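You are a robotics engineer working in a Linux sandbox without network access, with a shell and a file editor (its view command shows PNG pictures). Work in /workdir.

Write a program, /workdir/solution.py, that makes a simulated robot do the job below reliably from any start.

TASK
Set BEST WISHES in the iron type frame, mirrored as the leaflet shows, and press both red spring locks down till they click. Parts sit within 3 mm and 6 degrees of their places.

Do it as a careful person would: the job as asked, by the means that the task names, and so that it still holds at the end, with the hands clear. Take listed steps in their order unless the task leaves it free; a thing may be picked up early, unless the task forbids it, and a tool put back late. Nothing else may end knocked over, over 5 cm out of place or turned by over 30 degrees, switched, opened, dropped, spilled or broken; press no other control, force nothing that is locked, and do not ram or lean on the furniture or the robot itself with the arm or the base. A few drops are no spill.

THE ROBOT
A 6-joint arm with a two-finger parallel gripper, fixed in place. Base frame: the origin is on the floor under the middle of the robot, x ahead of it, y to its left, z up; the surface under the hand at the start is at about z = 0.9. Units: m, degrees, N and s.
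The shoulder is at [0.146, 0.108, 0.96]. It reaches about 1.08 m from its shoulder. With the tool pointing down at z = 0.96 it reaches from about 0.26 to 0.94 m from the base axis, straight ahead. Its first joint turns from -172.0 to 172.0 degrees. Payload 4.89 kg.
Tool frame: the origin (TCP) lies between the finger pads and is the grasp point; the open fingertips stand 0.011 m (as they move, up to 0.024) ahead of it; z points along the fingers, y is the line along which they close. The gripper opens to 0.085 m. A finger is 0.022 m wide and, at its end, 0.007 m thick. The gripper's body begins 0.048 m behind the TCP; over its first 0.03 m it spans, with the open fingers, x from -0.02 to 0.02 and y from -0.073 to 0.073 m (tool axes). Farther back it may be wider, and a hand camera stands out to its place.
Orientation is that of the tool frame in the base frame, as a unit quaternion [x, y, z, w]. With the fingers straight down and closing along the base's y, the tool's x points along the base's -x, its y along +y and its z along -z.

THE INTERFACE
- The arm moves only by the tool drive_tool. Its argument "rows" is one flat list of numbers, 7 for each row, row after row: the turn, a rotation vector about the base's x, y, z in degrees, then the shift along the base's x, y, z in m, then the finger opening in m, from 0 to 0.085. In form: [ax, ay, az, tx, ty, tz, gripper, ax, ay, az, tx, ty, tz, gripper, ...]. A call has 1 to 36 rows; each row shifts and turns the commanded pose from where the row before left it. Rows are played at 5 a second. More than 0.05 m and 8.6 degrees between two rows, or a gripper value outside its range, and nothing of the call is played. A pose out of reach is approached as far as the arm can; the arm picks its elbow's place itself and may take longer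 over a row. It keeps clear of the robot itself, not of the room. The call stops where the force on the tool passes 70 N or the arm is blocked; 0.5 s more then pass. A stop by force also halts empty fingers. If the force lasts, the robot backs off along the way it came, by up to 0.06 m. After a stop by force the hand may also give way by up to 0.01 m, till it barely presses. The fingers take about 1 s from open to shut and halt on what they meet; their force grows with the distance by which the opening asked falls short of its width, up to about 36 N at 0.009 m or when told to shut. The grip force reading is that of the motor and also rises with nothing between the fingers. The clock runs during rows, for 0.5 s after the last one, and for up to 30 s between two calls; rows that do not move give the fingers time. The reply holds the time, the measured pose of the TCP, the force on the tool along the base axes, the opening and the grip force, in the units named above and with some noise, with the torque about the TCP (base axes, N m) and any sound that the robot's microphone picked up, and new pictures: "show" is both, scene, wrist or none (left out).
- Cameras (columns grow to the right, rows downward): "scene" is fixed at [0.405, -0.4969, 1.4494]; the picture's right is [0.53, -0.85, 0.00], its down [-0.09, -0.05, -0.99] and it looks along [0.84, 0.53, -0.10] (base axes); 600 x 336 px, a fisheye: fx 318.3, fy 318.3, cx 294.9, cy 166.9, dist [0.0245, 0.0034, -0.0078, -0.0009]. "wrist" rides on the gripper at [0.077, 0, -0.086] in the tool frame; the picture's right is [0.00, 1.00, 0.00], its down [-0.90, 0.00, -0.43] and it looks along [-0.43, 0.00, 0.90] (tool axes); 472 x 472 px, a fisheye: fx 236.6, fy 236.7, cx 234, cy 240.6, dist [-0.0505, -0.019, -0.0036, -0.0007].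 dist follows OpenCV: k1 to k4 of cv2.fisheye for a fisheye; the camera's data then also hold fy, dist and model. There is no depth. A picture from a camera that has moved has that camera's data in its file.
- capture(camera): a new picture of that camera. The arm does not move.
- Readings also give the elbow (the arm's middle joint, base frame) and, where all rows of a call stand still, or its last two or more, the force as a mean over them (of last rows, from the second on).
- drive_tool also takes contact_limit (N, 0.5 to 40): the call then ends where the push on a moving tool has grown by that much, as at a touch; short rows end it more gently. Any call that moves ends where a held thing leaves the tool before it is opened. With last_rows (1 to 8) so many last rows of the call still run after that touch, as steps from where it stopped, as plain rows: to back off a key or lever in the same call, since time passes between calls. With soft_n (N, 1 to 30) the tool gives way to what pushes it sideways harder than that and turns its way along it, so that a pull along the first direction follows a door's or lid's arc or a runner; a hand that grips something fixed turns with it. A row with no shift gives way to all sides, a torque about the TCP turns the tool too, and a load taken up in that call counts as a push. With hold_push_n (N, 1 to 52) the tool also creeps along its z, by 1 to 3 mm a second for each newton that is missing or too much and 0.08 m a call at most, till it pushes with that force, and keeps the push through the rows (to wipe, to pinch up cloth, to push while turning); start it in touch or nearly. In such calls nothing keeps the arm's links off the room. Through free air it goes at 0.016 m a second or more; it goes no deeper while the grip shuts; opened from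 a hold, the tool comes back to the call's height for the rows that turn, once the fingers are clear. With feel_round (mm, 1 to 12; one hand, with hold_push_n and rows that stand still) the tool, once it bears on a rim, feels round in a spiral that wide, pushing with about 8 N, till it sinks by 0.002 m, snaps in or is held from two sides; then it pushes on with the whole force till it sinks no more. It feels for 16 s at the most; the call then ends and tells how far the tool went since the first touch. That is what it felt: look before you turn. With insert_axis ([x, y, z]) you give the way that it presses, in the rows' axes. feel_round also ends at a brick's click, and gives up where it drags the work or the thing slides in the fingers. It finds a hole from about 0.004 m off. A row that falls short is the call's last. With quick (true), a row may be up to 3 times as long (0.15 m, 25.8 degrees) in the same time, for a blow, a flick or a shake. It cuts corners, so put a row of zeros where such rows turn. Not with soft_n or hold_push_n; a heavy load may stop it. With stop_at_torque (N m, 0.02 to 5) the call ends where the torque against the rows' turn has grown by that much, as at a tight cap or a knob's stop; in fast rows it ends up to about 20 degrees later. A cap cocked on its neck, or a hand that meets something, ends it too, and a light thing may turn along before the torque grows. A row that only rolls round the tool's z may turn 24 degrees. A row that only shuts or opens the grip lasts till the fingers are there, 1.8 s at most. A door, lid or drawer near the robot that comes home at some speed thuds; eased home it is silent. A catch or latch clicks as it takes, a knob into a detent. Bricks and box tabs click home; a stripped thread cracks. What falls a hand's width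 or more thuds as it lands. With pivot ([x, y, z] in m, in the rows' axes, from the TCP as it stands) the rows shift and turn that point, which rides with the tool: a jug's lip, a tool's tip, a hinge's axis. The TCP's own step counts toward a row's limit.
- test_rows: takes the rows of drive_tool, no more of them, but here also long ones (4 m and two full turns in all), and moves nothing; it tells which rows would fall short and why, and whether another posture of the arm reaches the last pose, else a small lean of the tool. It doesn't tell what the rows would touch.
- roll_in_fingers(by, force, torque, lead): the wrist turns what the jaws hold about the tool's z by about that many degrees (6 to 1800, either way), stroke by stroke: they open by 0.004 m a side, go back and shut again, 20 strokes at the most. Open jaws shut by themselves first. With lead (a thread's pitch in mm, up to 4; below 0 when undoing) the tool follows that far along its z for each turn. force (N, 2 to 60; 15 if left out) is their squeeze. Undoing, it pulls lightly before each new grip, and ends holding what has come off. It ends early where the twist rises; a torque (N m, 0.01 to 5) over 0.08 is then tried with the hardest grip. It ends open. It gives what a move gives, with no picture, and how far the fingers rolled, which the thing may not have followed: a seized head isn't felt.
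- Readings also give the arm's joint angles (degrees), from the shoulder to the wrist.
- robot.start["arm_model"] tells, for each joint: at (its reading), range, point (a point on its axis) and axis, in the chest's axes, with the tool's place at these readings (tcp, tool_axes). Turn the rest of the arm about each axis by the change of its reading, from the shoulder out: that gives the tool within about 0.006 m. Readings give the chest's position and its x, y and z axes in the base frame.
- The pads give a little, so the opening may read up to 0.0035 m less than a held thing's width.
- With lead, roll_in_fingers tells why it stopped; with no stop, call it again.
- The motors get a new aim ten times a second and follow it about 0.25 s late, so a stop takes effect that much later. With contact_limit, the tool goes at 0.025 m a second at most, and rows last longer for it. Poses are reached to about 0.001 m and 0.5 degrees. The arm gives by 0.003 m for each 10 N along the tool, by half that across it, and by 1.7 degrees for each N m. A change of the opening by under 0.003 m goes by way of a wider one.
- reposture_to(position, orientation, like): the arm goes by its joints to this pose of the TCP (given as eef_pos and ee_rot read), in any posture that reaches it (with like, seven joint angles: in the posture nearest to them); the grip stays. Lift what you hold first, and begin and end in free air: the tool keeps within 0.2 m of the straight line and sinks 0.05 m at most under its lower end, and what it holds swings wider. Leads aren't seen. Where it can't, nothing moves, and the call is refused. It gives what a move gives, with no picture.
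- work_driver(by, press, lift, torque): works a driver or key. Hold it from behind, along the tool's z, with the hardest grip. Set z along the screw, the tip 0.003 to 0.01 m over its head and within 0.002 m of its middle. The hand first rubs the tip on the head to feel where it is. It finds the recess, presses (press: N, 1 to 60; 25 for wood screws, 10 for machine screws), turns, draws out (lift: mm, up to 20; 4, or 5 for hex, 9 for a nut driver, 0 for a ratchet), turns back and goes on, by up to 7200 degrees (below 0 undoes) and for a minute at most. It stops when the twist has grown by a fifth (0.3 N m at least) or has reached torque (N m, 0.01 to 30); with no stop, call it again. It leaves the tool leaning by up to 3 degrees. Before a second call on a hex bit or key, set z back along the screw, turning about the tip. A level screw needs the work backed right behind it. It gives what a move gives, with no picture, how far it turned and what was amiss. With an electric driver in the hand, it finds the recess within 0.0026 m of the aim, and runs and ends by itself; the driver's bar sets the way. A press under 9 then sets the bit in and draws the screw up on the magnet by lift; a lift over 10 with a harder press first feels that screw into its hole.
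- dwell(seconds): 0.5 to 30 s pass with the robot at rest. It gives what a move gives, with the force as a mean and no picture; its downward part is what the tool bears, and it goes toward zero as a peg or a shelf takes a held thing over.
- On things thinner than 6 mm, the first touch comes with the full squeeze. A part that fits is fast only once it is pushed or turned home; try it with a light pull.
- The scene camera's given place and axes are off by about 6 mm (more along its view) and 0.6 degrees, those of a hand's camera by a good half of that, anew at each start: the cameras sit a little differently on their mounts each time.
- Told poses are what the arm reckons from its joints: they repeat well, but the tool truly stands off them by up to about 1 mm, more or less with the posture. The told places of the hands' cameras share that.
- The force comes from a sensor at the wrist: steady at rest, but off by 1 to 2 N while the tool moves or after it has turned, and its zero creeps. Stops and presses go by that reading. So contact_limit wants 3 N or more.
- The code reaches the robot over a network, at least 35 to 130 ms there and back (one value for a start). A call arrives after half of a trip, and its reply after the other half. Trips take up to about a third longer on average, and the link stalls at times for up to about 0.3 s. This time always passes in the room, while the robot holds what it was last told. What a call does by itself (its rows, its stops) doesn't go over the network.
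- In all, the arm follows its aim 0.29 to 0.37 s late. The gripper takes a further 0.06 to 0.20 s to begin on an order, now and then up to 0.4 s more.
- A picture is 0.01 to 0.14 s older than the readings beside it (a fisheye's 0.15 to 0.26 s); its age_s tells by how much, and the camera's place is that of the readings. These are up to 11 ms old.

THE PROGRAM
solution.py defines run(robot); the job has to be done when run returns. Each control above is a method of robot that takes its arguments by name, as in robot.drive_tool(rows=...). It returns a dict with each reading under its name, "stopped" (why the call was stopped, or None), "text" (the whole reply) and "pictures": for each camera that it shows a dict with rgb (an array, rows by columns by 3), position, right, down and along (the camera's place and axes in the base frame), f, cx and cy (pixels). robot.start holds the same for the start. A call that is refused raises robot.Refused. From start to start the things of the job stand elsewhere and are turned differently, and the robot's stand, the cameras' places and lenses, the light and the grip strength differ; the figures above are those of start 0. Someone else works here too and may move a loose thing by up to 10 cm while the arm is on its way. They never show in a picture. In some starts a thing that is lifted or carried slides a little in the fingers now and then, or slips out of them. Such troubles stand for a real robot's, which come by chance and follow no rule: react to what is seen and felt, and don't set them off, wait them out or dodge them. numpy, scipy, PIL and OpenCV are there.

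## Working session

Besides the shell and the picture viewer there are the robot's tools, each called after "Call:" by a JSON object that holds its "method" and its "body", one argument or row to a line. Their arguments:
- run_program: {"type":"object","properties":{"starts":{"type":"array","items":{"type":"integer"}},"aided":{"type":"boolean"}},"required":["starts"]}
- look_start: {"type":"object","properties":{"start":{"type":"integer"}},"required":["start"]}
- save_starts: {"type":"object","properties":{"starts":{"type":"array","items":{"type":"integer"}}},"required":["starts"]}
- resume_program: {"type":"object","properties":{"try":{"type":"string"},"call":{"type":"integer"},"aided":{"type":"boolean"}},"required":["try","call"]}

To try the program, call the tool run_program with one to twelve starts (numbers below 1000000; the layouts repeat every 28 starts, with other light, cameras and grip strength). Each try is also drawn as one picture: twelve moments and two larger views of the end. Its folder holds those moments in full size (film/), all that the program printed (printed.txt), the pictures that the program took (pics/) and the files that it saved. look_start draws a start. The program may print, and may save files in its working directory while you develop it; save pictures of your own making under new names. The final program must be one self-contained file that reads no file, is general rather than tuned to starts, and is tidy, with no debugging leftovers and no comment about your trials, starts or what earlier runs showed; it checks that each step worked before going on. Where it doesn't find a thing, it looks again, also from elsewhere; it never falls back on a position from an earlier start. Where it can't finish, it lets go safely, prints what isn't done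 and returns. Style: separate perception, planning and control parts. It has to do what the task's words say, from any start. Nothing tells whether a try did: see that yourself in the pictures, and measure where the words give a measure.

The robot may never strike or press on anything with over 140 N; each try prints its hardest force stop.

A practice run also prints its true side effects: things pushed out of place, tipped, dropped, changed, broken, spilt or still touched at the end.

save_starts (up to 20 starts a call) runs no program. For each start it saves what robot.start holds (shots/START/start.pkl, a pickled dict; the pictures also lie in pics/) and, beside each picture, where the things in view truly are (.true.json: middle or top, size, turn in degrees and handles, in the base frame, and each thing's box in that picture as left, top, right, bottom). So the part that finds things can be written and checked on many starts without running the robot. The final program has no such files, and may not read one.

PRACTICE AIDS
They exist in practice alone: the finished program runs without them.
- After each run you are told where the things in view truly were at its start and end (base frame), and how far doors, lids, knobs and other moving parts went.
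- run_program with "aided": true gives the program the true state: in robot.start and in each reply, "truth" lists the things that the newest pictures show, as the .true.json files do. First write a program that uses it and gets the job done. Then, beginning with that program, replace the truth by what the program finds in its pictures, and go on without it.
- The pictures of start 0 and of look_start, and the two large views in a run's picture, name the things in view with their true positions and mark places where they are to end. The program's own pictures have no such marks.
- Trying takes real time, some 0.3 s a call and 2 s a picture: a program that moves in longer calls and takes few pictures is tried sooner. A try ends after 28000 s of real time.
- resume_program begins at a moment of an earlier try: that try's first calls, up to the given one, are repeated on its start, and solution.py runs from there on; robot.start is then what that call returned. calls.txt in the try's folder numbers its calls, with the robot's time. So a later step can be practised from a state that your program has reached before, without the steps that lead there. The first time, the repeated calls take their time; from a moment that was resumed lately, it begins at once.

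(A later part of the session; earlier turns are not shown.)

```bash
cd /workdir && cat src/e_kinematics.py src/f_plan.py src/g_arm.py
```

```text
# ----------------------------------------------------------------------------
# Planning
# ----------------------------------------------------------------------------

def hand_rotation(heading, lean=0.0):
    """Fingers down and the camera looking along the heading; a lean tips the fingers that way."""
    return turn(UP * heading) @ turn((0, 180 - lean, 0))


def heading_of(pose):
    return wrap(bearing(pose.R[:, 1]) - 90)


def camera_at(position, heading, lean=0.0):
    """The tool pose that brings the wrist camera to a position."""
    rotation = hand_rotation(heading, lean)
    return Pose(rotation, position - rotation @ CAMERA)


def in_sight(tool, point):
    """Whether the wrist camera sees a point well, past the fingers."""
    ray = unit(tool.inverse()(point) - CAMERA)
    return ray @ CAMERA_AXIS > 0.64 and ray[0] > -0.66 * ray[2]


class Kinematics:
    """The arm's joints, to tell which tool poses it can take."""

    MARGINS = np.array([5, 5, 14, 5, 40, 4])

    def __init__(self, start):
        model = start["arm_model"]
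        joints = [i for i, axis in enumerate(model["axis"]) if np.any(axis)]
        chest = np.array(start["chest position"])
        self.axes = unit(np.array(model["axis"])[joints])
        self.points = 1000 * (np.array(model["point"])[joints] + chest)
        self.readings = np.array(model["at"])[joints]
        self.ranges = np.array(model["range"])[joints]
        self.tool = Pose(tool_pose(start).R, 1000 * (np.array(model["tcp"]) + chest))

    def forward(self, angles):
        """The tool pose, its Jacobian and the places of the joints."""
        link, axes, points = Pose(), [], []
        for axis, point, angle in zip(self.axes, self.points, angles - self.readings):
            axes.append(link.R @ axis)
            points.append(link(point))
            rotation = turn(axis * angle)
            link = link * Pose(rotation, point - rotation @ point)
        tool = link * self.tool
        return tool, np.c_[np.cross(axes, tool.t - np.array(points)) / 1000, axes].T, np.array(points)

    def swing(self, position):
        """Roughly the first joint's angle with the hand over a position."""
        def angle(point):
            arm = (point - self.points[0])[:2]
            offset = (self.tool.t - self.points[0]) @ self.axes[1]
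            return bearing(arm) - np.degrees(np.arcsin(np.clip(offset / np.linalg.norm(arm), -1, 1)))
        return self.readings[0] + wrap(angle(position) - angle(self.tool.t))

    def solve(self, pose):
        """The places of the joints with the tool at a pose; None if the arm cannot take it."""
        angles = self.readings.copy()
        angles[0] = self.swing(pose.t)
        angles[5] = wrap(angles[0] - heading_of(pose))
        for _ in range(25):
            tool, jacobian, joints = self.forward(angles)
            error = np.r_[(pose.t - tool.t) / 1000, cv2.Rodrigues(pose.R @ tool.R.T)[0].ravel()]
            if abs(error).max() < 3e-4:
                inside = (angles > self.ranges[:, 0] + self.MARGINS) & (angles < self.ranges[:, 1] - self.MARGINS)
                return joints if inside.all() else None
            step = np.linalg.solve(jacobian.T @ jacobian + 1e-5 * np.eye(6), jacobian.T @ error)
            angles += np.degrees(step) * min(1, 0.35 / abs(step).max())
        return None

    def path(self, start, end, stride):
        """Poses from start to end, turning the way round that the last joint can follow."""
        first, last = (self.swing(p.t) + wrap(heading_of(p) - self.swing(p.t)) for p in (start, end))
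        tilted = turn(UP * -first) @ start.R
        tilt = turn_vector(turn(UP * -last) @ end.R @ tilted.T)
        count = max(np.linalg.norm(end.t - start.t) / stride, (abs(last - first) + np.linalg.norm(tilt)) / 8)
        return [Pose(turn(UP * (first + k * (last - first))) @ turn(k * tilt) @ tilted,
                     start.t + k * (end.t - start.t)) for k in np.linspace(0, 1, int(count) + 2)[1:]]


def layout():
    """The parts in the leaflet's order, each with its pose in the frame."""
    slots, ends = [Part(BAR, Pose.level((0, 0, PLATE[2] + BAR.size[2])))], []
    for side, text in zip((1, -1), ROWS):
        x, y = -POCKET[0], side * (POCKET[1] + BAR.size[1] / 2) / 2
        for kind in (LETTERS[name] for name in reversed(text)):
            slots.append(Part(kind, Pose.level((x + kind.size[0] / 2, y, PLATE[2] + kind.size[2]))))
            x += kind.size[0]
        ends.append(Part(LOCK, Pose.level(((x + POCKET[0]) / 2, y, PLATE[2] + LOCK.size[2]))))
    return slots + ends


def zigzag(xs, ys):
    return [(x, y) for row, y in enumerate(ys) for x in xs[::-1 if row % 2 else 1]]


def box_distance(points, box):
    """How far the nearest of some points is from a box; below zero inside it."""
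    pose, low, high = box
    local = pose.inverse()(points)
    outside = np.maximum(low - local, local - high)
    return float((np.linalg.norm(np.maximum(outside, 0), axis=1) + np.minimum(outside.max(1), 0)).min())


@functools.cache
def hand_points(opening):
    return np.vstack([box_points(low, high, 4 if high[2] > 0 else 14) for low, high in hand_boxes(opening)])


class Bench:
    """What is known of the work place: the table's height, the frame, the leaflet and the parts."""

    def __init__(self):
        self.table = 900.0
        self.frame = None
        self.origin = None      # where the frame was first found; the work area lies round that
        self.leaflet = None
        self.loose = []
        self.seated = []        # with their poses in the frame
        self.ruled_out = []     # places where a supposed block did not bear a closer look

    def tall_gap(self, points):
        """The room between some points and the leaflet, or what stands behind and beside it."""
        if self.leaflet is None:
            return np.inf
        (width, length, lean), (right, back) = LEAFLET, WORK_AREA[1]
        boxes = [(self.leaflet * Pose(turn((-lean, 0, 0))), (-width / 2 - 3, -3, -80), (width / 2 + 3, 150, length)),
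                 (self.origin, (right + 90, 130, -100), (2000, 2000, 300)),
                 (self.origin, (-2000, back + 35, -100), (2000, 2000, 2000))]
        return min(box_distance(points, box) for box in boxes)

    def screens(self, eye, point):
        """Whether something tall hides a point, or what is close round it, from an eye."""
        return self.tall_gap(np.linspace(point, eye, 24)) < min(10, self.tall_gap(point[None]) - 1)

    def low_obstacles(self, ignore):
        boxes = [(self.frame, (-PLATE[0], -PLATE[1], 0), PLATE),
                 (self.origin, (WORK_AREA[1][0] + 10, -2000, 0), (2000, 2000, 20))]
        for axis, side in itertools.product((0, 1), (-1, 1)):
            low, high = [-CHASE[0], -CHASE[1], 0], [*CHASE, RIM]
            low[axis], high[axis] = sorted((side * POCKET[axis], side * CHASE[axis]))
            boxes.append((self.frame, low, high))
        others = [p for p in self.loose if ignore is None or apart(p.centre, ignore.centre) > 1]
        return boxes + [part.box for part in others + [slot.within(self.frame) for slot in self.seated]]

    def clearance(self, tool, opening, ignore=None):
        """The room between the hand at a pose and everything else."""
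        points = tool(hand_points(round(opening)))
        low = points[points[:, 2] < self.table + 60]
        gaps = [self.tall_gap(points) - 3]
        if len(low):
            behind_tips = (tool.t - low) @ tool.R[:, 2] > 25
            gaps.append(np.min(low[:, 2] - self.table - np.where(behind_tips, TRAY_RIM, -5)))
            gaps += [box_distance(low, box) for box in self.low_obstacles(ignore)]
        return min(gaps)

    def closing_room(self, grasp):
        """The room between all that the fingers sweep as they close and everything else."""
        tip, half = fingertip_reach(grasp.width), grasp.opening / 2
        points = grasp.tool(box_points((-FINGER / 2, -half, tip - 20), (FINGER / 2, half, tip), 3))
        return min(box_distance(points, box) for box in self.low_obstacles(grasp.part))

    def could_be_loose(self, point):
        """Whether a find lies in the work area, and is neither print on the leaflet nor set already."""
        place = self.origin.inverse()(point)[:2]
        return (np.all((place > WORK_AREA[0]) & (place < WORK_AREA[1])) and self.tall_gap(point[None]) > 2
                and all(apart(point, self.frame(slot.centre)) > 6 for slot in self.seated))

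    def accounts_for(self, point):
        """Whether whatever shows at a point needs no further look."""
        parts = [p for p in self.loose if p.is_certain] + [slot.within(self.frame) for slot in self.seated]
        return (not self.could_be_loose(point) or any(apart(point, place) < 12 for place in self.ruled_out)
                or any(box_distance(point[None], part.box) < 5 for part in parts))

    def note(self, parts):
        """Take in new finds; they replace what was believed to be in their places, unless they are doubtful."""
        for part in (p for p in parts if self.could_be_loose(p.centre)):
            there = [p for p in self.loose if apart(p.centre, part.centre) < 11]
            if part.is_certain or not any(p.is_certain for p in there):
                self.loose = [part] + [p for p in self.loose if p not in there]

    def forget(self, part):
        self.loose = [p for p in self.loose if apart(p.centre, part.centre) > 1]

    def stock(self, kind):
        return [part for part in self.loose if part.kind is kind]

    def count(self, kind):
        return sum(part.is_certain for part in self.stock(kind))

    def strays(self):
        """The loose parts that lie in or on the frame's pocket, from right to left."""
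        places = [(self.frame.inverse()(part.centre), part) for part in self.loose if part.is_certain]
        return [part for (x, y, _), part in sorted(places, key=lambda pair: -pair[0][0])
                if abs(x) < CHASE[0] + 5 and abs(y) < CHASE[1] + 5]


class Grasp:
    """The fingers round a part: closing along a level direction, with their tips at a point."""

    def __init__(self, part, rotation, tips):
        self.part, self.width = part, 2 * part.reach(rotation[:, 1])
        self.opening = self.width + 11
        self.tool = Pose(rotation, part.centre + tips - rotation[:, 2] * fingertip_reach(self.width))
        self.hold = part.within(self.tool.inverse())


def backed_off(tool, height):
    """The tool some height higher, on a line between the vertical and its own axis."""
    way = UP - tool.R[:, 2]
    return tool.moved(way * height / way[2])


def tip_level(part, rotation, up, depth):
    """Where the fingertips stand along the up of a resting part, so that they miss the ground."""
    half = part.reach(up)
    return up * max(half - depth, FINGER / 2 * abs(rotation[:, 0] @ up) + 1.8 - half)


def setting_grasps(part):
    """Grasps of an upright part that leave its foot and its left side free for the frame."""
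    overhang, depth = (0, 9) if part.kind is BAR else (FINGER / 2 + 1 - part.kind.size[0] / 2, 7)
    for twin in (part, part.moved(0, UP * 180))[:1 + part.kind.symmetric]:
        for heading in (twin.pose.yaw, twin.pose.yaw + 180):
            rotation = hand_rotation(heading)
            yield Grasp(twin, rotation, twin.pose.R[:, 0] * overhang + tip_level(twin, rotation, UP, depth))


def headings_round(part):
    """The hand's headings at which the fingers close on two opposite sides of a resting part."""
    return [bearing(side * axis) - 90 for axis, size in zip(part.pose.R.T, part.kind.size)
            for side in (1, -1) if abs(axis[2]) < 0.5 and size < 60]


def lifting_grasps(part, lean, skew=0):
    """Grasps that are only good for carrying; with a skew they hold a block by two of its edges."""
    skews, offsets = ({0}, (0, -22, 22, -44, 44)) if part.kind is BAR else ({skew, -skew}, (0, -6, 6))
    for heading, twist, offset in itertools.product(headings_round(part), skews, offsets):
        rotation = hand_rotation(heading + twist, lean)
        along = towards(heading + twist) * (offset + 5 * np.tan(np.radians(lean)))
        yield Grasp(part, rotation, along + tip_level(part, rotation, UP, 10))


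def tumbling_grasps(part, lean, final_lean):
    """Grasps that bring a part a quarter turn nearer to standing if the hand's lean is changed."""
    for heading in headings_round(part):
        rotation = hand_rotation(heading, lean)
        final_up = rotation @ hand_rotation(heading, final_lean)[2]
        if (final_up - UP) @ part.pose.R[:, 2] > 0.5:
            yield Grasp(part, rotation, sum(tip_level(part, rotation, up, 14) for up in (UP, final_up)))


class Planner:
    """Chooses view points, grasps, places to put parts down and the ways between them."""

    LEANS = (0, -15, 15, -30, 28, -42, 40, -54)
    SKEWS = (0, 12, 24, 36, 45)
    TUMBLES = ((-50, 40), (40, -50), (-55, 35), (35, -55))

    def __init__(self, kinematics, bench):
        self.kinematics, self.bench = kinematics, bench
        self.obstructed = []    # tool poses that the hand could not get to

    def reaches(self, tool):
        """Whether the arm can take a pose, with its forearm and wrist off all tall things."""
        joints = self.kinematics.solve(tool)
        if joints is None:
            return False
        elbow, *wrist = joints[2:5]
        return self.bench.tall_gap(np.r_[np.linspace(elbow, wrist[0], 8), np.linspace(*wrist, 3)]) > 65

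    def free(self, tool, opening, room):
        return self.bench.clearance(tool, opening) > room and self.reaches(tool)

    def lookout(self, target, eye, heading):
        """A tool pose with the target in sight, and the camera as near to an eye point as can be."""
        inward = unit((self.kinematics.points[0] - eye) * [1, 1, 0])
        aside = unit((target - self.bench.leaflet((0, 120, 0))) * [1, 1, 0])
        swings = (0, 30, -30, 60, -60, 90, -90, 120, -120, 150, -150, 180)
        for pull in (0, 25, 50, 80, 120, 170, 240):
            eyes = [eye + pull * inward + dodge * aside for dodge in range(0, 200, 20)]
            clear = next((e for e in eyes if not self.bench.screens(e, target)), eyes[0])
            for lean, swing in itertools.product((0, -20, 20, -40), swings):
                tool = camera_at(clear, heading + swing, lean)
                if in_sight(tool, target) and self.free(tool, 85, 8):
                    return tool
        return None

    def route(self, start, goal, opening, load):
        """Waypoints up to a safe height, across and down, with a detour if that is needed."""
        def raised(tool):
            lowest = tool(hand_points(round(opening)))[:, 2].min()
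            if load:
                held = load.within(tool)
                lowest = min(lowest, held.centre[2] - held.reach(UP))
            return tool.moved(UP * max(0, self.bench.table + HEADROOM - lowest))

        def passable(waypoints):
            poses = [p for a, b in itertools.pairwise(waypoints) for p in self.kinematics.path(a, b, 40)]
            return all(self.free(pose, opening, 2) for pose in poses[:-1])

        first, last = raised(start), raised(goal)
        detours = [[]]
        if self.bench.origin:
            back = [t.moved(-self.bench.origin.R[:, 1] * max(0, self.bench.origin.inverse()(t.t)[1]))
                    for t in (first, last)]
            hub = self.bench.origin((0, -60, 120))
            detours += [back, [Pose(first.R, hub), Pose(last.R, hub)],
                        [back[0], Pose(first.R, hub), Pose(last.R, hub), back[1]]]
        detour = next((d for d in detours if passable([first, *d, last])), detours[-1])
        return [first, *detour, last, goal]

    def room(self, tool, opening, part):
        """The hand's clearance on its way in to a tool pose; below zero if it cannot go there."""
        if any(np.linalg.norm(tool.t - other.t) < 3 and np.trace(tool.R.T @ other.R) > 2.95
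               for other in self.obstructed):
            return -1.0
        gap = np.inf
        for height in (0, 8, 30):
            gap = min(gap, self.bench.clearance(backed_off(tool, height), opening, part))
            if gap < 0 or height != 8 and not self.reaches(backed_off(tool, 1.5 * height)):
                return -1.0
        return gap

    def best_grasp(self, grasps, hand, least):
        """The grasp with the most room, up to plenty, and then with the least turn of the hand."""
        costs = []
        for grasp in grasps:
            grasp.opening = grasp.width + (11 if least > 1 else 6)
            room = self.room(grasp.tool, grasp.opening, grasp.part)
            if room > least and (room := min(room, self.bench.closing_room(grasp))) > least:
                costs.append((abs(wrap(heading_of(grasp.tool) - heading_of(hand))) / 90 - min(room, 6), grasp))
        return min(costs, key=lambda pair: pair[0])[1] if costs else None

    def is_handy(self, part, original):
        """Whether a part could be gripped for its next step if it were moved from its original place."""
        if part.tumbles:
            grasps = (grasp for leans in self.TUMBLES for grasp in tumbling_grasps(part, *leans))
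        else:
            grasps = setting_grasps(part)
        return any(self.room(grasp.tool, grasp.opening, original) > 2 for grasp in grasps)

    def rest_for(self, hold, lean, hand):
        """The tool pose that stands a held part on a bare spot in front of the frame."""
        bench, original = self.bench, hold.within(hand)
        places = lattice((0, -35, 35, -70, 70), (-120, -152, -184), [0])
        spots = bench.origin(places)
        others = [p for p in bench.loose if apart(p.centre, original.centre) > 1]
        crowding = [sum(max(0, 55 + p.reach(unit(s - p.centre)) - apart(s, p.centre)) for p in others)
                    + 100 * (box_distance(s[None], bench.low_obstacles(None)[0]) < 35) - y / 4
                    for s, (_, y, _) in zip(spots, places)]
        headings = sorted(bench.origin.yaw + np.arange(0, 360, 180 if hold.kind is BAR else 45),
                          key=lambda heading: abs(wrap(heading - heading_of(hand))))
        for choosy, index, heading in itertools.product((True, False), np.argsort(crowding, kind="stable"), headings):
            held = hold.within(Pose(hand_rotation(heading, lean)))
            tool = Pose(hand_rotation(heading, lean), spots[index] + UP * held.reach(UP) - held.centre)
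            if self.room(tool, 45, original) > 4 and (not choosy or self.is_handy(hold.within(tool), original)):
                return tool
        return None

    def ways_to_move(self, part):
        """Families of grasps, the most useful first, each with the hand's lean for putting down."""
        if part.tumbles and (part.score > READ or self.is_laid_out(part)):
            for lean, final_lean in self.TUMBLES:
                yield tumbling_grasps(part, lean, final_lean), final_lean
        for skew, lean in itertools.product(self.SKEWS, self.LEANS):
            yield lifting_grasps(part, lean, skew), lean
            if not (skew or lean or part.tumbles):
                yield setting_grasps(part), 0

    def transfer(self, parts, slot, hand):
        """A grasp of one of the parts, and where to put that down; None there stands for the slot."""
        for least in (2.0, 0.3):
            for part in (p for p in parts if slot and not p.tumbles):
                grasps = [g for g in setting_grasps(part)
                          if self.reaches(self.bench.frame * slot.pose * g.hold.pose.inverse())]
                if grasp := self.best_grasp(grasps, hand, least):
                    return grasp, None
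            for grasps, final_lean in itertools.chain(*map(self.ways_to_move, parts)):
                grasp = self.best_grasp(grasps, hand, least)
                if grasp and (rest := self.rest_for(grasp.hold, final_lean, grasp.tool)):
                    return grasp, rest
        return None, None

    def is_laid_out(self, part):
        x, y, _ = self.bench.origin.inverse()(part.centre)
        return abs(x) < 80 and -200 < y < -110


# ----------------------------------------------------------------------------
# Control
# ----------------------------------------------------------------------------

class Slip(Exception):
    """The held part has left the fingers."""


class Bump(Exception):
    """The robot stopped in what should have been free air."""


class Failure(Exception):
    """The job cannot be taken any further."""


class Arm:
    """Moves of the tool in the base frame, and what the robot tells of them."""

    def __init__(self, robot):
        self.robot, self.reply = robot, robot.start
        self.kinematics = Kinematics(robot.start)
        self.opening = 85.0
        self.load = None        # the held part, in the tool's axes
        self.lost = None        # a part that has slipped out, where it was last held
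        self.clicks = 0

    @property
    def pose(self):
        return tool_pose(self.reply)

    @property
    def width(self):
        return 1000 * self.reply["grip_width"]

    def play(self, steps, **options):
        """Play (turn, shift) steps; tells whether the robot stopped on the way."""
        rows = [[*spin, *np.divide(shift, 1000), self.opening / 1000] for spin, shift in steps]
        for first in range(0, len(rows), 36):
            self.reply = self.robot.drive_tool(rows=np.ravel(rows[first:first + 36]).tolist(), **options)
            self.clicks += any(word in str(self.reply.get("heard")) for word in ("snap", "click"))
            stop = self.reply["stopped"]
            if self.load and (self.width < min(self.load.kind.size) - 4 or "left the tool" in str(stop)):
                self.lost, self.load = self.load.within(self.pose), None
                raise Slip
            if stop:
                return True
        return False

    def follow(self, poses, stride, rest=0, **options):
        track = [self.pose]
        for pose in poses:
            if np.linalg.norm(pose.t - track[-1].t) > 0.05 or np.trace(pose.R.T @ track[-1].R) < 2.99999:
                track += self.kinematics.path(track[-1], pose, stride)
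        steps = [(turn_vector(b.R @ a.R.T), b.t - a.t) for a, b in itertools.pairwise(track)]
        return self.play(steps + [STILL] * rest, **options)

    def move(self, *poses, rest=0):
        if self.follow(poses, 40, rest):
            why = self.reply["stopped"]
            self.play([((0, 0, 0), UP * 10)])
            raise Bump(why)

    def shift(self, shift, rest=0):
        self.move(self.pose.moved(shift), rest=rest)

    def feel(self, goal, force, stride=2.0):
        """Move gently to a pose; tells whether the tool met something."""
        return self.follow([goal], stride, contact_limit=force)

    def steer(self, goal, across):
        """Settle at a pose, most exactly along one direction."""
        for _ in range(5):
            error = goal.t - self.pose.t
            if (abs(error @ across) < 0.38 and np.linalg.norm(error[:2]) < 1.0
                    and abs(wrap(goal.yaw - self.pose.yaw)) < 0.6):
                return
            self.move(goal, rest=1)

    def grip(self, opening):
        self.opening = min(opening, 85.0)
        self.play([STILL])

    def release(self, opening):
        self.load = None
        self.grip(opening)

    def capture(self):
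        return {**self.reply, **self.robot.capture(camera="wrist")}
```

```bash
cd /workdir && cat src/h_job.py
```

```text
class Scout:
    """Takes the camera round and keeps the bench up to date."""

    OVERVIEWS = ((520, -150, -30), (520, 100, 10), (450, -380, -60), (680, -100, -30),
                 (400, -50, -20), (600, 250, 20), (620, -350, -45))
    CALIBRATION = ((-70, 0, 210, 0), (-30, 70, 190, 0), (30, -60, 200, 90), (-60, -70, 170, 90),
                   (70, 20, 190, 180), (10, 75, 180, 270), (-60, -60, 170, 20))

    def __init__(self, arm, bench, planner):
        self.arm, self.bench, self.planner = arm, bench, planner
        self.mount = View(arm.reply).mount

    def look(self):
        return View(self.arm.capture(), self.mount, self.bench.screens)

    def travel(self, goal, rest=0):
        arm = self.arm
        arm.move(*self.planner.route(arm.pose, goal, max(arm.opening, arm.width), arm.load), rest=rest)

    def view_from(self, tool):
        self.travel(tool, rest=2)
        return self.look()

    def views_of(self, target, offsets, heading):
        """Views of a point with the camera offset from it: ahead, to the left and up."""
        tools = [self.planner.lookout(target, target + turn(UP * heading) @ offset, heading) for offset in offsets]
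        return [self.view_from(tool) for tool in tools if tool]

    def find_frame(self):
        """Look about till the frame is in sight, and make sure of it from straight above."""
        bench, empty = self.bench, not self.bench.seated
        overviews = [Pose(hand_rotation(heading), (x, y, bench.table + 320)) for x, y, heading in self.OVERVIEWS]
        if bench.frame:
            overviews.insert(0, camera_at(bench.frame((-40, 0, 240)), bench.frame.yaw))
        views = (self.view_from(tool) for tool in overviews)
        for view in itertools.chain([] if bench.frame else [self.look()], views):
            guess, score = search_frame(view, bench.table, empty)
            above = camera_at(guess((-50, 0, 220)), guess.yaw)
            if score > 0.78 and self.planner.reaches(above):
                view = self.view_from(above)
                guess, score = search_frame(view, bench.table, empty)
                frame = score > 0.75 and fit_frame(view, guess, (12, 6, 3, 2))
                if frame:
                    bench.frame = Pose.level((*frame.t[:2], bench.table), frame.yaw)
                    return
        raise Failure("the frame is nowhere in sight")

    def view_frame(self, tool):
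        """A view from a tool pose given in the frame's axes; the frame's pose is refreshed from it."""
        bench = self.bench
        for _ in range(3):
            view = self.view_from(bench.frame * tool)
            frame = fit_frame(view, bench.frame)
            if frame and apart(frame.t, bench.frame.t) < 4:
                bench.frame = Pose.level((*frame.t[:2], bench.table), frame.yaw)
                break
            self.find_frame()
        return view

    def gauge_table(self):
        """Touch the floor of the frame's pocket with the fingertips."""
        arm, bench = self.arm, self.bench
        floor = Pose(hand_rotation(bench.frame.yaw), bench.frame((0, 0, PLATE[2] + fingertip_reach(0))))
        arm.opening = 0
        self.travel(floor.moved(UP * 25), rest=2)
        if arm.feel(floor.moved(-UP * 7), 4) and arm.pose.t[2] < floor.t[2] + 7:
            bench.table += arm.pose.t[2] - floor.t[2]
            bench.frame.t[2] = bench.table
        arm.shift(UP * 40)
        arm.opening = 85

    def calibrate(self):
        """Find how the camera sits on the hand; gives the views taken for it."""
        bench = self.bench
        for _ in range(3):
            self.find_frame()
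            bench.origin = bench.frame
            bench.leaflet = bench.origin * Pose.level((0, 155, 0))
            self.gauge_table()
            tools = [camera_at(bench.frame(place), bench.frame.yaw + heading) for *place, heading in self.CALIBRATION]
            views = [self.view_from(tool) for tool in tools if self.planner.reaches(tool)]
            if all(fit_frame(view, bench.frame, (12, 4, 2)) for view in (views[0], views[-1])):
                mount, frame, residual = calibrate(views, bench.frame)
                if residual < 0.35:
                    self.mount, bench.frame, bench.origin = mount, frame, frame
                    return views
        raise Failure("the views of the frame do not agree")

    def survey(self, spots):
        """Look down on spots of the work area."""
        origin = self.bench.origin
        return [view for x, y in spots for view in self.views_of(origin((x, y, 0)), [(-45, 0, 200)], origin.yaw + 90)]

    def take_stock(self, slots, views):
        """Survey the work area; where a kind is short of standing parts, look for fallen ones."""
        bench = self.bench
        views = views + self.survey(zigzag((-240, -70, 110, 290), (-165, -65, 35, 125)))
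        bench.leaflet = find_leaflet(views, bench.origin)
        views += self.survey(((-310, 200), (-280, 240), (290, 240), (350, 200)))
        bench.note(find_parts(views, bench.table))
        for part in [part for part in bench.loose if not part.is_certain]:
            self.examine(part, heading_of(self.arm.pose))
        for kind, needed in collections.Counter(slot.kind for slot in slots).items():
            for _ in range(needed - len(bench.stock(kind))):
                self.seek_fallen(views, kind, bench.origin.t, 480, [ON_SIDE])

    def search(self, views, kind, centre, reach):
        """Find one more part of a kind in some views, standing if possible."""
        bench, known = self.bench, self.bench.count(kind)
        finds = find_parts(views, bench.table, *((centre, reach) if reach < 200 else ()))
        bench.note(part for part in finds if part.is_certain or part.kind is kind)
        for part in [part for part in bench.stock(kind) if not part.is_certain]:
            self.examine(part, heading_of(self.arm.pose))
        if len(bench.stock(kind)) <= known:
            self.seek_fallen(views, kind, centre, reach, RESTS)

    def search_round(self, kind, centre):
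        """Look for a part that has left its place."""
        self.arm.opening = 85
        centre = np.r_[centre[:2], self.bench.table]
        offsets = ((-110, -70, 190), (-110, 70, 190), (-20, 0, 200), (40, 70, 190), (40, -70, 190))
        self.search(self.views_of(centre, offsets, heading_of(self.arm.pose)), kind, centre, 170)

    def search_all(self, kind, attempt):
        """Look everywhere for a kind of part, from other places at each attempt."""
        self.arm.opening = 85
        shift = (0, 45, -35)[attempt % 3]
        views = self.survey(zigzag(np.arange(-300, 400, 135) + shift, np.arange(-190, 240, 105) + shift / 2))
        if attempt:
            self.bench.ruled_out.clear()
        self.search(views, kind, self.bench.origin.t, 480)

    def seek_fallen(self, views, kind, centre, reach, rests):
        """Follow up the best signs of a fallen part, till one of the kind is found."""
        bench = self.bench
        leads = find_fallen(views, kind, bench.frame, centre, reach, rests, bench.accounts_for)
        for lead in itertools.islice((p for p in leads if not bench.accounts_for(p.centre)), 4):
            part = self.examine(lead, heading_of(self.arm.pose))
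            if part and part.kind is kind:
                return

    def examine(self, part, heading):
        """Look closely at a part and its neighbours; gives what is found in its place."""
        bench = self.bench
        self.arm.opening = 60
        views = self.views_of(part.centre, ((-35, 30, 175), (-77, 0, 145)), heading)
        bench.forget(part)
        bench.note(find_parts(views, bench.table, part.centre, 60))
        near = [p for p in bench.loose if apart(p.centre, part.centre) < 11]
        if part.tumbles and not any(p.is_certain for p in near):
            return self.examine_fallen(part, views)
        return near[0] if near else None

    def examine_fallen(self, lead, views):
        """Look at a fallen part from all four sides, to make sure of it and to see how it lies."""
        bench = self.bench
        self.arm.opening = 85
        swing = self.arm.kinematics.swing(lead.centre)
        for heading in sorted(headings_round(lead), key=lambda h: wrap(h - swing)):
            views = views + self.views_of(lead.centre, [(-125, 0, 130)], heading)
        reach = max(40, lead.size[0] / 2 + 10)
        found = find_fallen(views, lead.kind, bench.frame, lead.centre, reach, RESTS, bench.accounts_for)
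        part = next((p for p in found if apart(p.centre, lead.centre) < 22), None)
        if part is None:
            bench.ruled_out.append(lead.centre)
            return None
        if part.kind.lettered and not isinstance(part, Propped):
            part = read_lying_block(views, part)
        bench.note([part])
        return part


class Compositor:
    """Does the job: fetches each part, seats it in the frame and presses the locks."""

    HOVER = 30.0        # a part's height over its seat where it clears all else in the frame
    NUDGES = ((0, 0), (0, 0.6), (0, -0.6), (-0.6, 0), (0, 1.2), (0, -1.2))

    def __init__(self, robot):
        self.arm, self.bench = Arm(robot), Bench()
        self.planner = Planner(self.arm.kinematics, self.bench)
        self.scout = Scout(self.arm, self.bench, self.planner)
        self.slots = layout()
        self.kinds = {slot.kind for slot in self.slots}
        self.locked = []
        self.searches = collections.Counter()

    def work(self):
        self.scout.take_stock(self.slots, self.scout.calibrate())
        self.fill(self.slots[:-2])
        self.fill(self.slots)
        for slot in self.slots[-2:]:
            self.press(slot)
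        self.proof()

    def fill(self, slots):
        """Keep working on the first empty slot till a part is seen to sit in each."""
        tries = collections.Counter()
        while True:
            slot = next((s for s in slots if s not in self.bench.seated), None)
            tries[slot] += 1
            if tries[slot] > 20:
                raise Failure("a part would not go into its place")
            with contextlib.suppress(Slip, Bump):
                if slot:
                    self.advance(slot)
                elif self.proof():
                    return

    def advance(self, slot):
        """Take the next step towards filling a slot; what has gone wrong is seen to first."""
        arm, bench = self.arm, self.bench
        stock = bench.stock(slot.kind) or [p for p in bench.loose if p.tumbles and p.kind in self.kinds]
        if arm.load:
            self.put_aside()
        elif arm.lost:
            lost, arm.lost = arm.lost, None
            arm.shift(UP * 25)
            self.scout.search_round(lost.kind, lost.centre)
        elif strays := bench.strays():
            self.fetch(strays[:1], slot if len(strays) == 1 and strays[0] in stock else None)
        elif stock:
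            self.fetch(sorted(stock, key=lambda p: (not p.is_certain, p.tumbles, -p.score)), slot)
        elif self.searches[slot.kind] < 3:
            self.scout.search_all(slot.kind, self.searches[slot.kind])
            self.searches[slot.kind] += 1
        else:
            raise Failure(f"no {slot.kind.name} is to be found")

    def fetch(self, parts, slot):
        """Take one of some parts a step further: into the slot, or to where it is easy to grip."""
        arm, planner = self.arm, self.planner
        grasp, _ = planner.transfer(parts, slot, arm.pose)
        believed = grasp.part if grasp else parts[0]
        part = self.scout.examine(believed, heading_of(grasp.tool if grasp else arm.pose))
        if part is None and believed.is_certain:
            self.scout.search_round(believed.kind, believed.centre)
        if part is None or part.kind is not believed.kind or not part.tumbles and apart(part.centre, believed.centre) > 5:
            return
        grasp, rest = planner.transfer([part], slot, arm.pose)
        if grasp is None:
            raise Failure(f"the {part.kind.name} cannot be gripped where it is")
        if not self.pick(grasp):
            planner.obstructed.append(grasp.tool)
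        elif part.kind is BAR and arm.width > BAR.size[1:].mean():
            self.roll_over()
        elif rest:
            self.put_down(rest)
        elif abs(arm.width - grasp.width) < 2.8:
            self.seat(slot)

    def pick(self, grasp):
        """Close the fingers on a part and lift it; tells whether that has worked."""
        arm, part = self.arm, grasp.part
        arm.opening = grasp.opening
        self.scout.travel(backed_off(grasp.tool, 16), rest=1)
        if arm.feel(grasp.tool, 6, stride=4):
            if arm.pose.t[2] > grasp.tool.t[2] + 2.5:
                arm.move(backed_off(arm.pose, 30))
                return False
            arm.shift(UP)
        arm.grip(0)
        if min(part.kind.size) - 2.8 < arm.width < grasp.width + 3.8:
            offset = part.within(arm.pose.inverse()).centre - grasp.hold.centre
            arm.load = grasp.hold.moved(offset * [1, 0, 1])
            self.bench.forget(part)
        else:
            arm.grip(grasp.opening)
        arm.move(backed_off(arm.pose, 25))
        return arm.load is not None

    def put_down(self, tool):
        arm = self.arm
        self.scout.travel(tool.moved(UP * 12), rest=1)
        if arm.feel(tool.moved(-UP * 3), 3.5):
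            arm.shift(UP * 0.5)
        self.bench.note([arm.load.within(tool)])
        arm.release(arm.width + 10)
        arm.move(backed_off(arm.pose, 30))

    def spare_place(self):
        """The tool pose that stands the held part in front of the frame, the way that it is held."""
        arm = self.arm
        lean = np.degrees(np.arcsin(arm.pose.R[:, 2] @ towards(heading_of(arm.pose))))
        rest = self.planner.rest_for(arm.load, lean, arm.pose)
        if rest is None:
            raise Failure("there is no room to put a part down")
        return rest

    def put_aside(self):
        self.put_down(self.spare_place())

    def roll_over(self):
        """Let a bar that lay on its side tip off the slanted fingers, so that it lands on another face."""
        arm, rest = self.arm, self.spare_place()
        middle, along = rest(arm.load.centre), arm.load.within(rest).pose.R[:, 0]
        roll = turn(along * ROLL * np.sign(along @ self.bench.origin.R[:, 0]))
        self.scout.travel(Pose(roll @ rest.R, middle + roll @ (rest.t - middle) + UP * DROP), rest=1)
        arm.lost = arm.load.within(arm.pose)
        arm.release(arm.width + 16)

    def over(self, slot, shift):
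        """The tool pose that has the held part at its seat, shifted along the frame's axes."""
        return self.bench.frame * slot.pose.moved(shift) * self.arm.load.pose.inverse()

    def height_over(self, slot):
        return self.arm.pose.t[2] - self.over(slot, (0, 0, 0)).t[2]

    def seat(self, slot):
        arm, bench = self.arm, self.bench
        hold = self.over(slot, (0, 0, self.HOVER))
        offset = bench.frame.inverse() * Pose(hold.R, np.r_[(bench.frame.t - 25 * hold.R[:, 0])[:2], hold.t[2]])
        self.scout.view_frame(offset)
        clicks = arm.clicks
        if not self.lower_into(slot):
            self.put_aside()
            return
        if slot.kind.lettered:
            self.pack(slot)
        arm.feel(arm.pose.moved(-UP * (self.height_over(slot) + 1)), 4)
        arm.release(slot.kind.size[1] + 4)
        arm.shift(UP * 40, rest=2)
        bench.seated.append(slot)
        if arm.clicks > clicks and slot.kind is LOCK:
            self.locked.append(slot)
        if not self.sits(slot, [self.scout.look()]):
            self.proof()

    def lower_into(self, slot):
        """Feel the held part into the pocket, to just over its floor; a letter off its neighbour."""
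        arm = self.arm
        gap, lip = 4.0 * slot.kind.lettered, 12 if slot.kind is BAR else 17
        for dx, dy in self.NUDGES:
            arm.move(self.over(slot, (gap + dx, dy, self.HOVER)), rest=1)
            if not arm.feel(self.over(slot, (gap + dx, dy, lip)), 6, stride=4):
                arm.steer(self.over(slot, (gap + dx, dy, lip)), self.bench.frame.R[:, 1])
                if arm.feel(arm.pose.moved(-UP * (self.height_over(slot) - 2.5)), 6) and self.height_over(slot) < 6:
                    arm.shift(UP * 2)
                    return True
                if self.height_over(slot) < 6:
                    return True
            elif slot.kind is LOCK:
                self.close_up(slot)
            else:
                gap = min(gap + 4, 12) * slot.kind.lettered
            arm.shift(UP * (self.HOVER - self.height_over(slot)))
        return False

    def pack(self, slot):
        """Push the held letter to the left, against the letters before it."""
        arm, left = self.arm, -self.bench.frame.R[:, 0]
        for force in (3.5, 6):
            short = (self.over(slot, (0, 0, 0)).t - arm.pose.t) @ left
            if short > 1.0:
                arm.feel(arm.pose.moved(left * (short + 1.5)), force, stride=1)

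    def close_up(self, slot):
        """Push a row together with the held lock, just over the rim, to make room for that."""
        arm = self.arm
        arm.move(self.over(slot, (7, 0, self.HOVER)))
        if not arm.feel(self.over(slot, (7, 0, 12.5)), 6):
            arm.feel(self.over(slot, (-1.5, 0, 12.5)), 3.5, stride=1)
            arm.shift(self.bench.frame.R[:, 0] * 2)

    def sits(self, slot, views):
        """Whether views show the right part in a slot; a letter may still have to be closed up."""
        due = slot.within(self.bench.frame)
        seen = fit_part(views, fit_part(views, due, SLIDING, blur=1), SLIDING)
        x, y, _ = (seen.centre - due.centre) @ self.bench.frame.R
        return (seen.score > READ and -3 < x < (3 if self.locked else 5) and abs(y) < 3
                and abs(wrap(seen.pose.yaw - due.pose.yaw)) < 6)

    def proof(self):
        """Look the work over. A part that is amiss counts as loose again, with all after it in its row."""
        bench = self.bench
        self.arm.opening = 85
        views = [self.scout.view_frame(camera_at(np.array([x, -40, 170]), 90)) for x in (45, -45)]
        wedged = self.slots[:1] if len(bench.seated) > 1 else []
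        amiss = [slot for slot in bench.seated if slot not in wedged and not self.sits(slot, views)]
        bench.seated = [slot for slot in bench.seated if not any(
            a.pose.t[1] == slot.pose.t[1] and a.pose.t[0] <= slot.pose.t[0] for a in amiss)]
        if amiss and self.locked:
            raise Failure("a part is amiss, and the frame is locked")
        if amiss:
            self.scout.search_round(amiss[0].kind, bench.frame(amiss[0].centre))
        return not amiss

    def press(self, slot):
        """Push a lock down with the shut fingertips, harder each time, till it clicks."""
        arm, bench = self.arm, self.bench
        arm.opening = 0
        for force in (12, 25, 40):
            if slot in self.locked:
                return
            self.scout.view_frame(camera_at(np.array([-50, 0, 175]), 0))
            home = Pose(hand_rotation(bench.frame.yaw), bench.frame(slot.pose.t + [6, 0, fingertip_reach(0)]))
            self.scout.travel(home.moved(UP * 14), rest=1)
            clicks = arm.clicks
            arm.feel(home.moved(-UP * force / 2), force, stride=1.5)
            arm.move(home.moved(UP * 14))
            if arm.clicks > clicks:
                self.locked.append(slot)

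    def let_go(self):
        """End with nothing in the hand, and the hand clear of the work."""
        arm = self.arm
        for step in (lambda: arm.load and self.put_aside(), lambda: arm.release(max(arm.opening, arm.width + 6)),
                     lambda: arm.shift(UP * max(0, self.bench.table + 130 - arm.pose.t[2]))):
            try:
                step()
            except (Slip, Bump, Failure, arm.robot.Refused) as trouble:
                print("While letting go:", repr(trouble))

    def report(self):
        undone = [f"set {slot.kind.name}" for slot in self.slots if slot not in self.bench.seated]
        undone += ["click a lock"] * (2 - len(self.locked))
        print("Not done: " + ", ".join(undone) if undone else "The type is set and both locks have clicked.")


def run(robot):
    compositor = Compositor(robot)
    try:
        compositor.work()
    except (Failure, Bump, Slip, robot.Refused) as trouble:
        print("Stopped:", repr(trouble))
    compositor.let_go()
    compositor.report()
```

```bash
cd /workdir && cat src/x_roll.py src/z_log.py tools/tr.sh tools/st.py tools/ed.py; cat runs/019_start18/trace.txt | tail -30
```

```text
ROLL, DROP = 50, 20
def _work(self):
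    global ROLL, DROP
    arm, bench, scout, pl = self.arm, self.bench, self.scout, self.planner
    scout.take_stock(self.slots, scout.calibrate())
    for _ in range(8):
        near = [p for p in bench.loose if p.kind is not BAR and abs(bench.origin.inverse()(p.centre)[0]) < 110 and bench.origin.inverse()(p.centre)[1] < -70]
        if not near: break
        p = scout.examine(near[0], 0); g = p and pl.best_grasp(lifting_grasps(p, 0), arm.pose, 1)
        if g and self.pick(g):
            spot = max(bench.origin(lattice(range(-200, 300, 30), (110, 80, 40, 0), [0])), key=lambda s: min([apart(s, q.centre) for q in bench.loose] + [apart(s, bench.frame.t) - 90]))
            self.put_down(Pose(arm.pose.R, spot + arm.pose.t - arm.pose(arm.load.centre) + UP * 12))
    trials = [(50, 25), (50, 14), (40, 14), (40, 25), (58, 14), (58, 20), (50, 35), (35, 20)]; k = 0
    for _ in range(30):
        try:
            if arm.lost:
                lost, arm.lost = arm.lost, None; arm.shift(UP * 25); scout.search_round(lost.kind, lost.centre)
            p = scout.examine(bench.stock(BAR)[0], 0)
            T = [t for _, _, r in _LOG.log[-6:] for t in r.get('truth', []) if t['name'] == 'spacing bar']
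            g, rest = pl.transfer([p], None, arm.pose)
            if not self.pick(g): continue
            ROLL, DROP = trials[k % len(trials)] if arm.width > 13.5 else (50, 20); k += arm.width > 13.5
            _say('ROLL', round(arm.width), T and T[-1]['tilt'], ROLL, DROP); self.roll_over()
        except (Slip, Bump): pass
Compositor.work = _work


import pickle as _pickle, traceback as _tb, time as _time
np.set_printoptions(suppress=True, precision=1, linewidth=200)
class _Logger:
    def __init__(s, robot): s._r = robot; s.start = robot.start; s.Refused = robot.Refused; s.log = []; s.notes = []; s.lines = []; s.job = None
    def __getattr__(s, name):
        def call(**kw):
            cut = _inject(s, name, kw)
            r = getattr(s._r, name)(**kw)
            if cut: r['stopped'] = 'INJECTED: the held thing left the tool'
            s.log.append((name, kw, r))
            if r.get('heard') or (r.get('stopped') and ('contact_limit' not in kw or 'left' in r['stopped'])): _say('   !', r.get('heard'), str(r.get('stopped'))[:50], _fmt(tool_pose(r)))
            if name == 'capture' and s.job: s.notes.append((len(s.log), _state(s.job)))
            return r
        return call
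_LOG = None
_PLAN = globals().get('_PLAN', {}); _RNG = np.random.default_rng(int(_time.time())); _DONE = collections.Counter()
def _inject(s, name, kw):
    load = s.job and s.job.arm.load
    if name != 'drive_tool' or not load or len(kw['rows']) < 7 * 6 or 'contact_limit' in kw: return False
    p, most, lo, hi = _PLAN.get(load.kind.name, _PLAN.get('any', (0, 0, 0, 0)))
    if _DONE[load.kind.name] >= most or _RNG.random() > p: return False
    _DONE[load.kind.name] += 1
    rows = np.reshape(kw['rows'], (-1, 7)); k = int(np.clip(_RNG.uniform(lo, hi) * len(rows), 1, len(rows) - 1))
    rows = np.vstack([rows[:k + 1], np.zeros((4, 7))]); rows[k:k + 2, 6] = (s.job.arm.width + 14) / 1000; rows[k + 2:, 6] = 0
    kw['rows'] = rows.ravel().tolist(); return True
def _state(j):
    P = lambda p: p and (p.R, p.t)
    Q = lambda q: q and (q.kind.name, q.pose.R, q.pose.t, q.score)
    b = j.bench
    return dict(mount=j.scout.mount, load=Q(j.arm.load), table=b.table, frame=P(b.frame), origin=P(b.origin), leaflet=P(b.leaflet), loose=[Q(q) for q in b.loose], seated=[j.slots.index(q) for q in b.seated])
def _say(*a):
    t = next((r['time'] for _, _, r in _LOG.log[::-1] if r.get('time')), 0)
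    _LOG.lines.append('c%d t%.0f ' % (len(_LOG.log), t or 0) + ' '.join(str(x) for x in a))
def _fmt(x):
    o = _LOG.job.bench.origin or Pose()
    if isinstance(x, Part):
        c = x.centre if x in _LOG.job.slots else o.inverse()(x.centre)
        return '%s%s%s %.2f' % (x.kind.name, '~' * x.tumbles, c, x.score)
    if isinstance(x, Grasp): return 'G(%s h%.0f l%.0f w%.0f)' % (_fmt(x.part), wrap(heading_of(x.tool) - o.yaw), np.degrees(np.arcsin(x.tool.R[:, 2] @ towards(heading_of(x.tool)))), x.width)
    if isinstance(x, Pose): return str(o.inverse()(x.t))
    if isinstance(x, Kind): return x.name
    if isinstance(x, (bool, np.bool_)) or x is None: return str(x)
    if isinstance(x, (float, np.floating)): return '%.1f' % x
    return '.'
def _trace(cls, name, extra=None):
    f = getattr(cls, name)
    def g(self, *a, **k):
        t0 = _time.process_time()
        try: r = f(self, *a, **k)
        except Exception as e:
            _say(name, *map(_fmt, a), 'RAISED', repr(e)); raise
        dt = _time.process_time() - t0
        _say(name, *map(_fmt, a), '->', _fmt(r), extra(self, *a) if extra else '', 'cpu%.0f' % dt if dt > 3 else ''); return r
    setattr(cls, name, g)
def _seen(s, slot, views):
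    due = slot.within(s.bench.frame); q = fit_part(views, fit_part(views, due, SLIDING, blur=1), SLIDING)
    return '%.2f %s %.1f' % (q.score, (s.bench.frame.R.T @ (q.centre - due.centre))[:2], wrap(q.pose.yaw - due.pose.yaw))
_stock = lambda s, *a: ' '.join(_fmt(p) for p in s.bench.loose if p.kind is a[0] or p.tumbles or p.score < SURE) and 0 or ' '.join(_fmt(p) for p in s.bench.loose if p.tumbles or p.score < SURE) + ' | ' + ''.join(sorted(p.kind.name[0] for p in s.bench.loose))
for _n in ('find_frame', 'examine'): _trace(Scout, _n)
_trace(Scout, 'calibrate', lambda s: '%s table %.1f' % (s.mount, s.bench.table))
for _n in ('take_stock', 'search_round', 'search_all'): _trace(Scout, _n, _stock)
_trace(Compositor, 'pick', lambda s, g: 'w%.1f' % s.arm.width)
for _n in ('put_down', 'put_aside', 'roll_over', 'press', 'close_up', 'proof'): _trace(Compositor, _n)
_trace(Compositor, 'lower_into', lambda s, slot: 'h%.1f' % s.height_over(slot))
_trace(Compositor, 'sits', _seen)
_trace(Compositor, 'pack', lambda s, slot: (s.arm.pose.t - s.over(slot, (0, 0, 0)).t) @ s.bench.frame.R)
_init = Compositor.__init__
def _new(self, robot): _init(self, robot); _LOG.job = self
Compositor.__init__ = _new
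_run = run
def run(robot):
    global _LOG
    _LOG = _Logger(robot)
    try: _run(_LOG)
    except Exception: print(_tb.format_exc()[-700:])
    finally:
        _pickle.dump(dict(start=robot.start, log=_LOG.log, notes=_LOG.notes), open('log.pkl', 'wb'))
        open('trace.txt', 'w').write('\n'.join(_LOG.lines) + '\n')
#!/bin/bash
# tr.sh run... : the unusual lines of traces
for r in "$@"; do echo "== $r"; python - "$r" <<'P'
import sys,re
for l in open(sys.argv[1]+'/trace.txt'):
    w=l.split()
    if w[2] in('find_frame','calibrate') and int(w[0][1:])<25: continue
    if w[2]=='sits' and '-> True' in l and float(l.split('True')[1].split()[0])>.8: continue
    if w[2]=='pack' and abs(float(l.split('None [')[-1].split()[0]) if 'None [' in l else 9)<1.5: continue
    if w[2]=='lower_into' and '-> True' in l and float(w[-1][1:] if w[-1][0]=='h' else 9)<3.5: continue
    if w[2]=='pick' and '-> True' in l and ' l0 ' in l and '~' not in l: continue
    if w[2]=='examine' and 'None' not in l and '~' not in l and 'RAISED' not in l and float(l.split(']')[-1].split()[0])>.86: continue
    if w[2] in('press',) or w[2]=='proof' and 'True' in l: continue
    print(re.sub(r' +',' ',l.rstrip()).replace('[ ','[')[:170])
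P
done
import sys; sys.path.insert(0,'tools')
from ds import *
KINDS={**LETTERS,'lock':LOCK,'bar':BAR}
def state(run,call=None):
    D=pickle.load(open(run+'/log.pkl','rb')); st=[s for i,s in D['notes'] if call is None or i<=call][-1]
    b=Bench(); b.table=st['table']; b.frame=Pose(*st['frame']); b.origin=Pose(*st['origin']); b.leaflet=Pose(*st['leaflet'])
    b.loose=[Part(KINDS[n],Pose(R,t),s) for n,R,t,s in st['loose']]; S=layout(); b.seated=[S[i] for i in st['seated']]
    return D,b,Planner(Kinematics(D['start']),b),S,st
def sub(path, a, b):
    path='/workdir/src/'+path; s=open(path).read(); assert s.count(a)==1,(path,a[:80],s.count(a)); open(path,'w').write(s.replace(a,b))
def between(path, a, b, new):
    path='/workdir/src/'+path; s=open(path).read(); assert s.count(a)==1,(path,a,s.count(a)); i=s.index(a); j=s.index(b,i+1) if b else len(s); open(path,'w').write(s[:i]+new+s[j:])
c3 t5 find_frame -> None  
c20 t35 calibrate -> . [  -1.4  -32.8 -112.1    0.1    0.3    0.2] table 900.1 
c60 t83 take_stock . . -> None  | **BEEHILOSSSTWbll cpu30
c64 t118 examine S[ -45.5 -133.1   11.5] 0.92 . -> S[ -45.6 -132.8   11.5] 0.92  
c68 t124 pick G(S[ -45.6 -132.8   11.5] 0.92 h134 l0 w21) -> True w20.8 
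c73 t132 put_down [280.2 109.8  36.8] -> None  
c77 t137 examine lock[ -55.4 -172.9   10.5] 0.96 . -> lock[ -55.6 -173.5   10.5] 0.95  
c81 t144 pick G(lock[ -55.6 -173.5   10.5] 0.95 h170 l0 w21) -> True w20.4 
c86 t152 put_down [190.   79.9  35.7] -> None  
c90 t156 examine S[  18.6 -109.3   11.5] 0.93 . -> S[  18.1 -109.3   11.5] 0.97  
c94 t162 pick G(S[  18.1 -109.3   11.5] 0.97 h159 l0 w14) -> True w14.0 
c95 t164    ! None stopped in row 8: the held thing left the tool; th [174.  -44.4  79.7]
c95 t164 put_down [279.8  -0.2  36.9] RAISED Slip()
```

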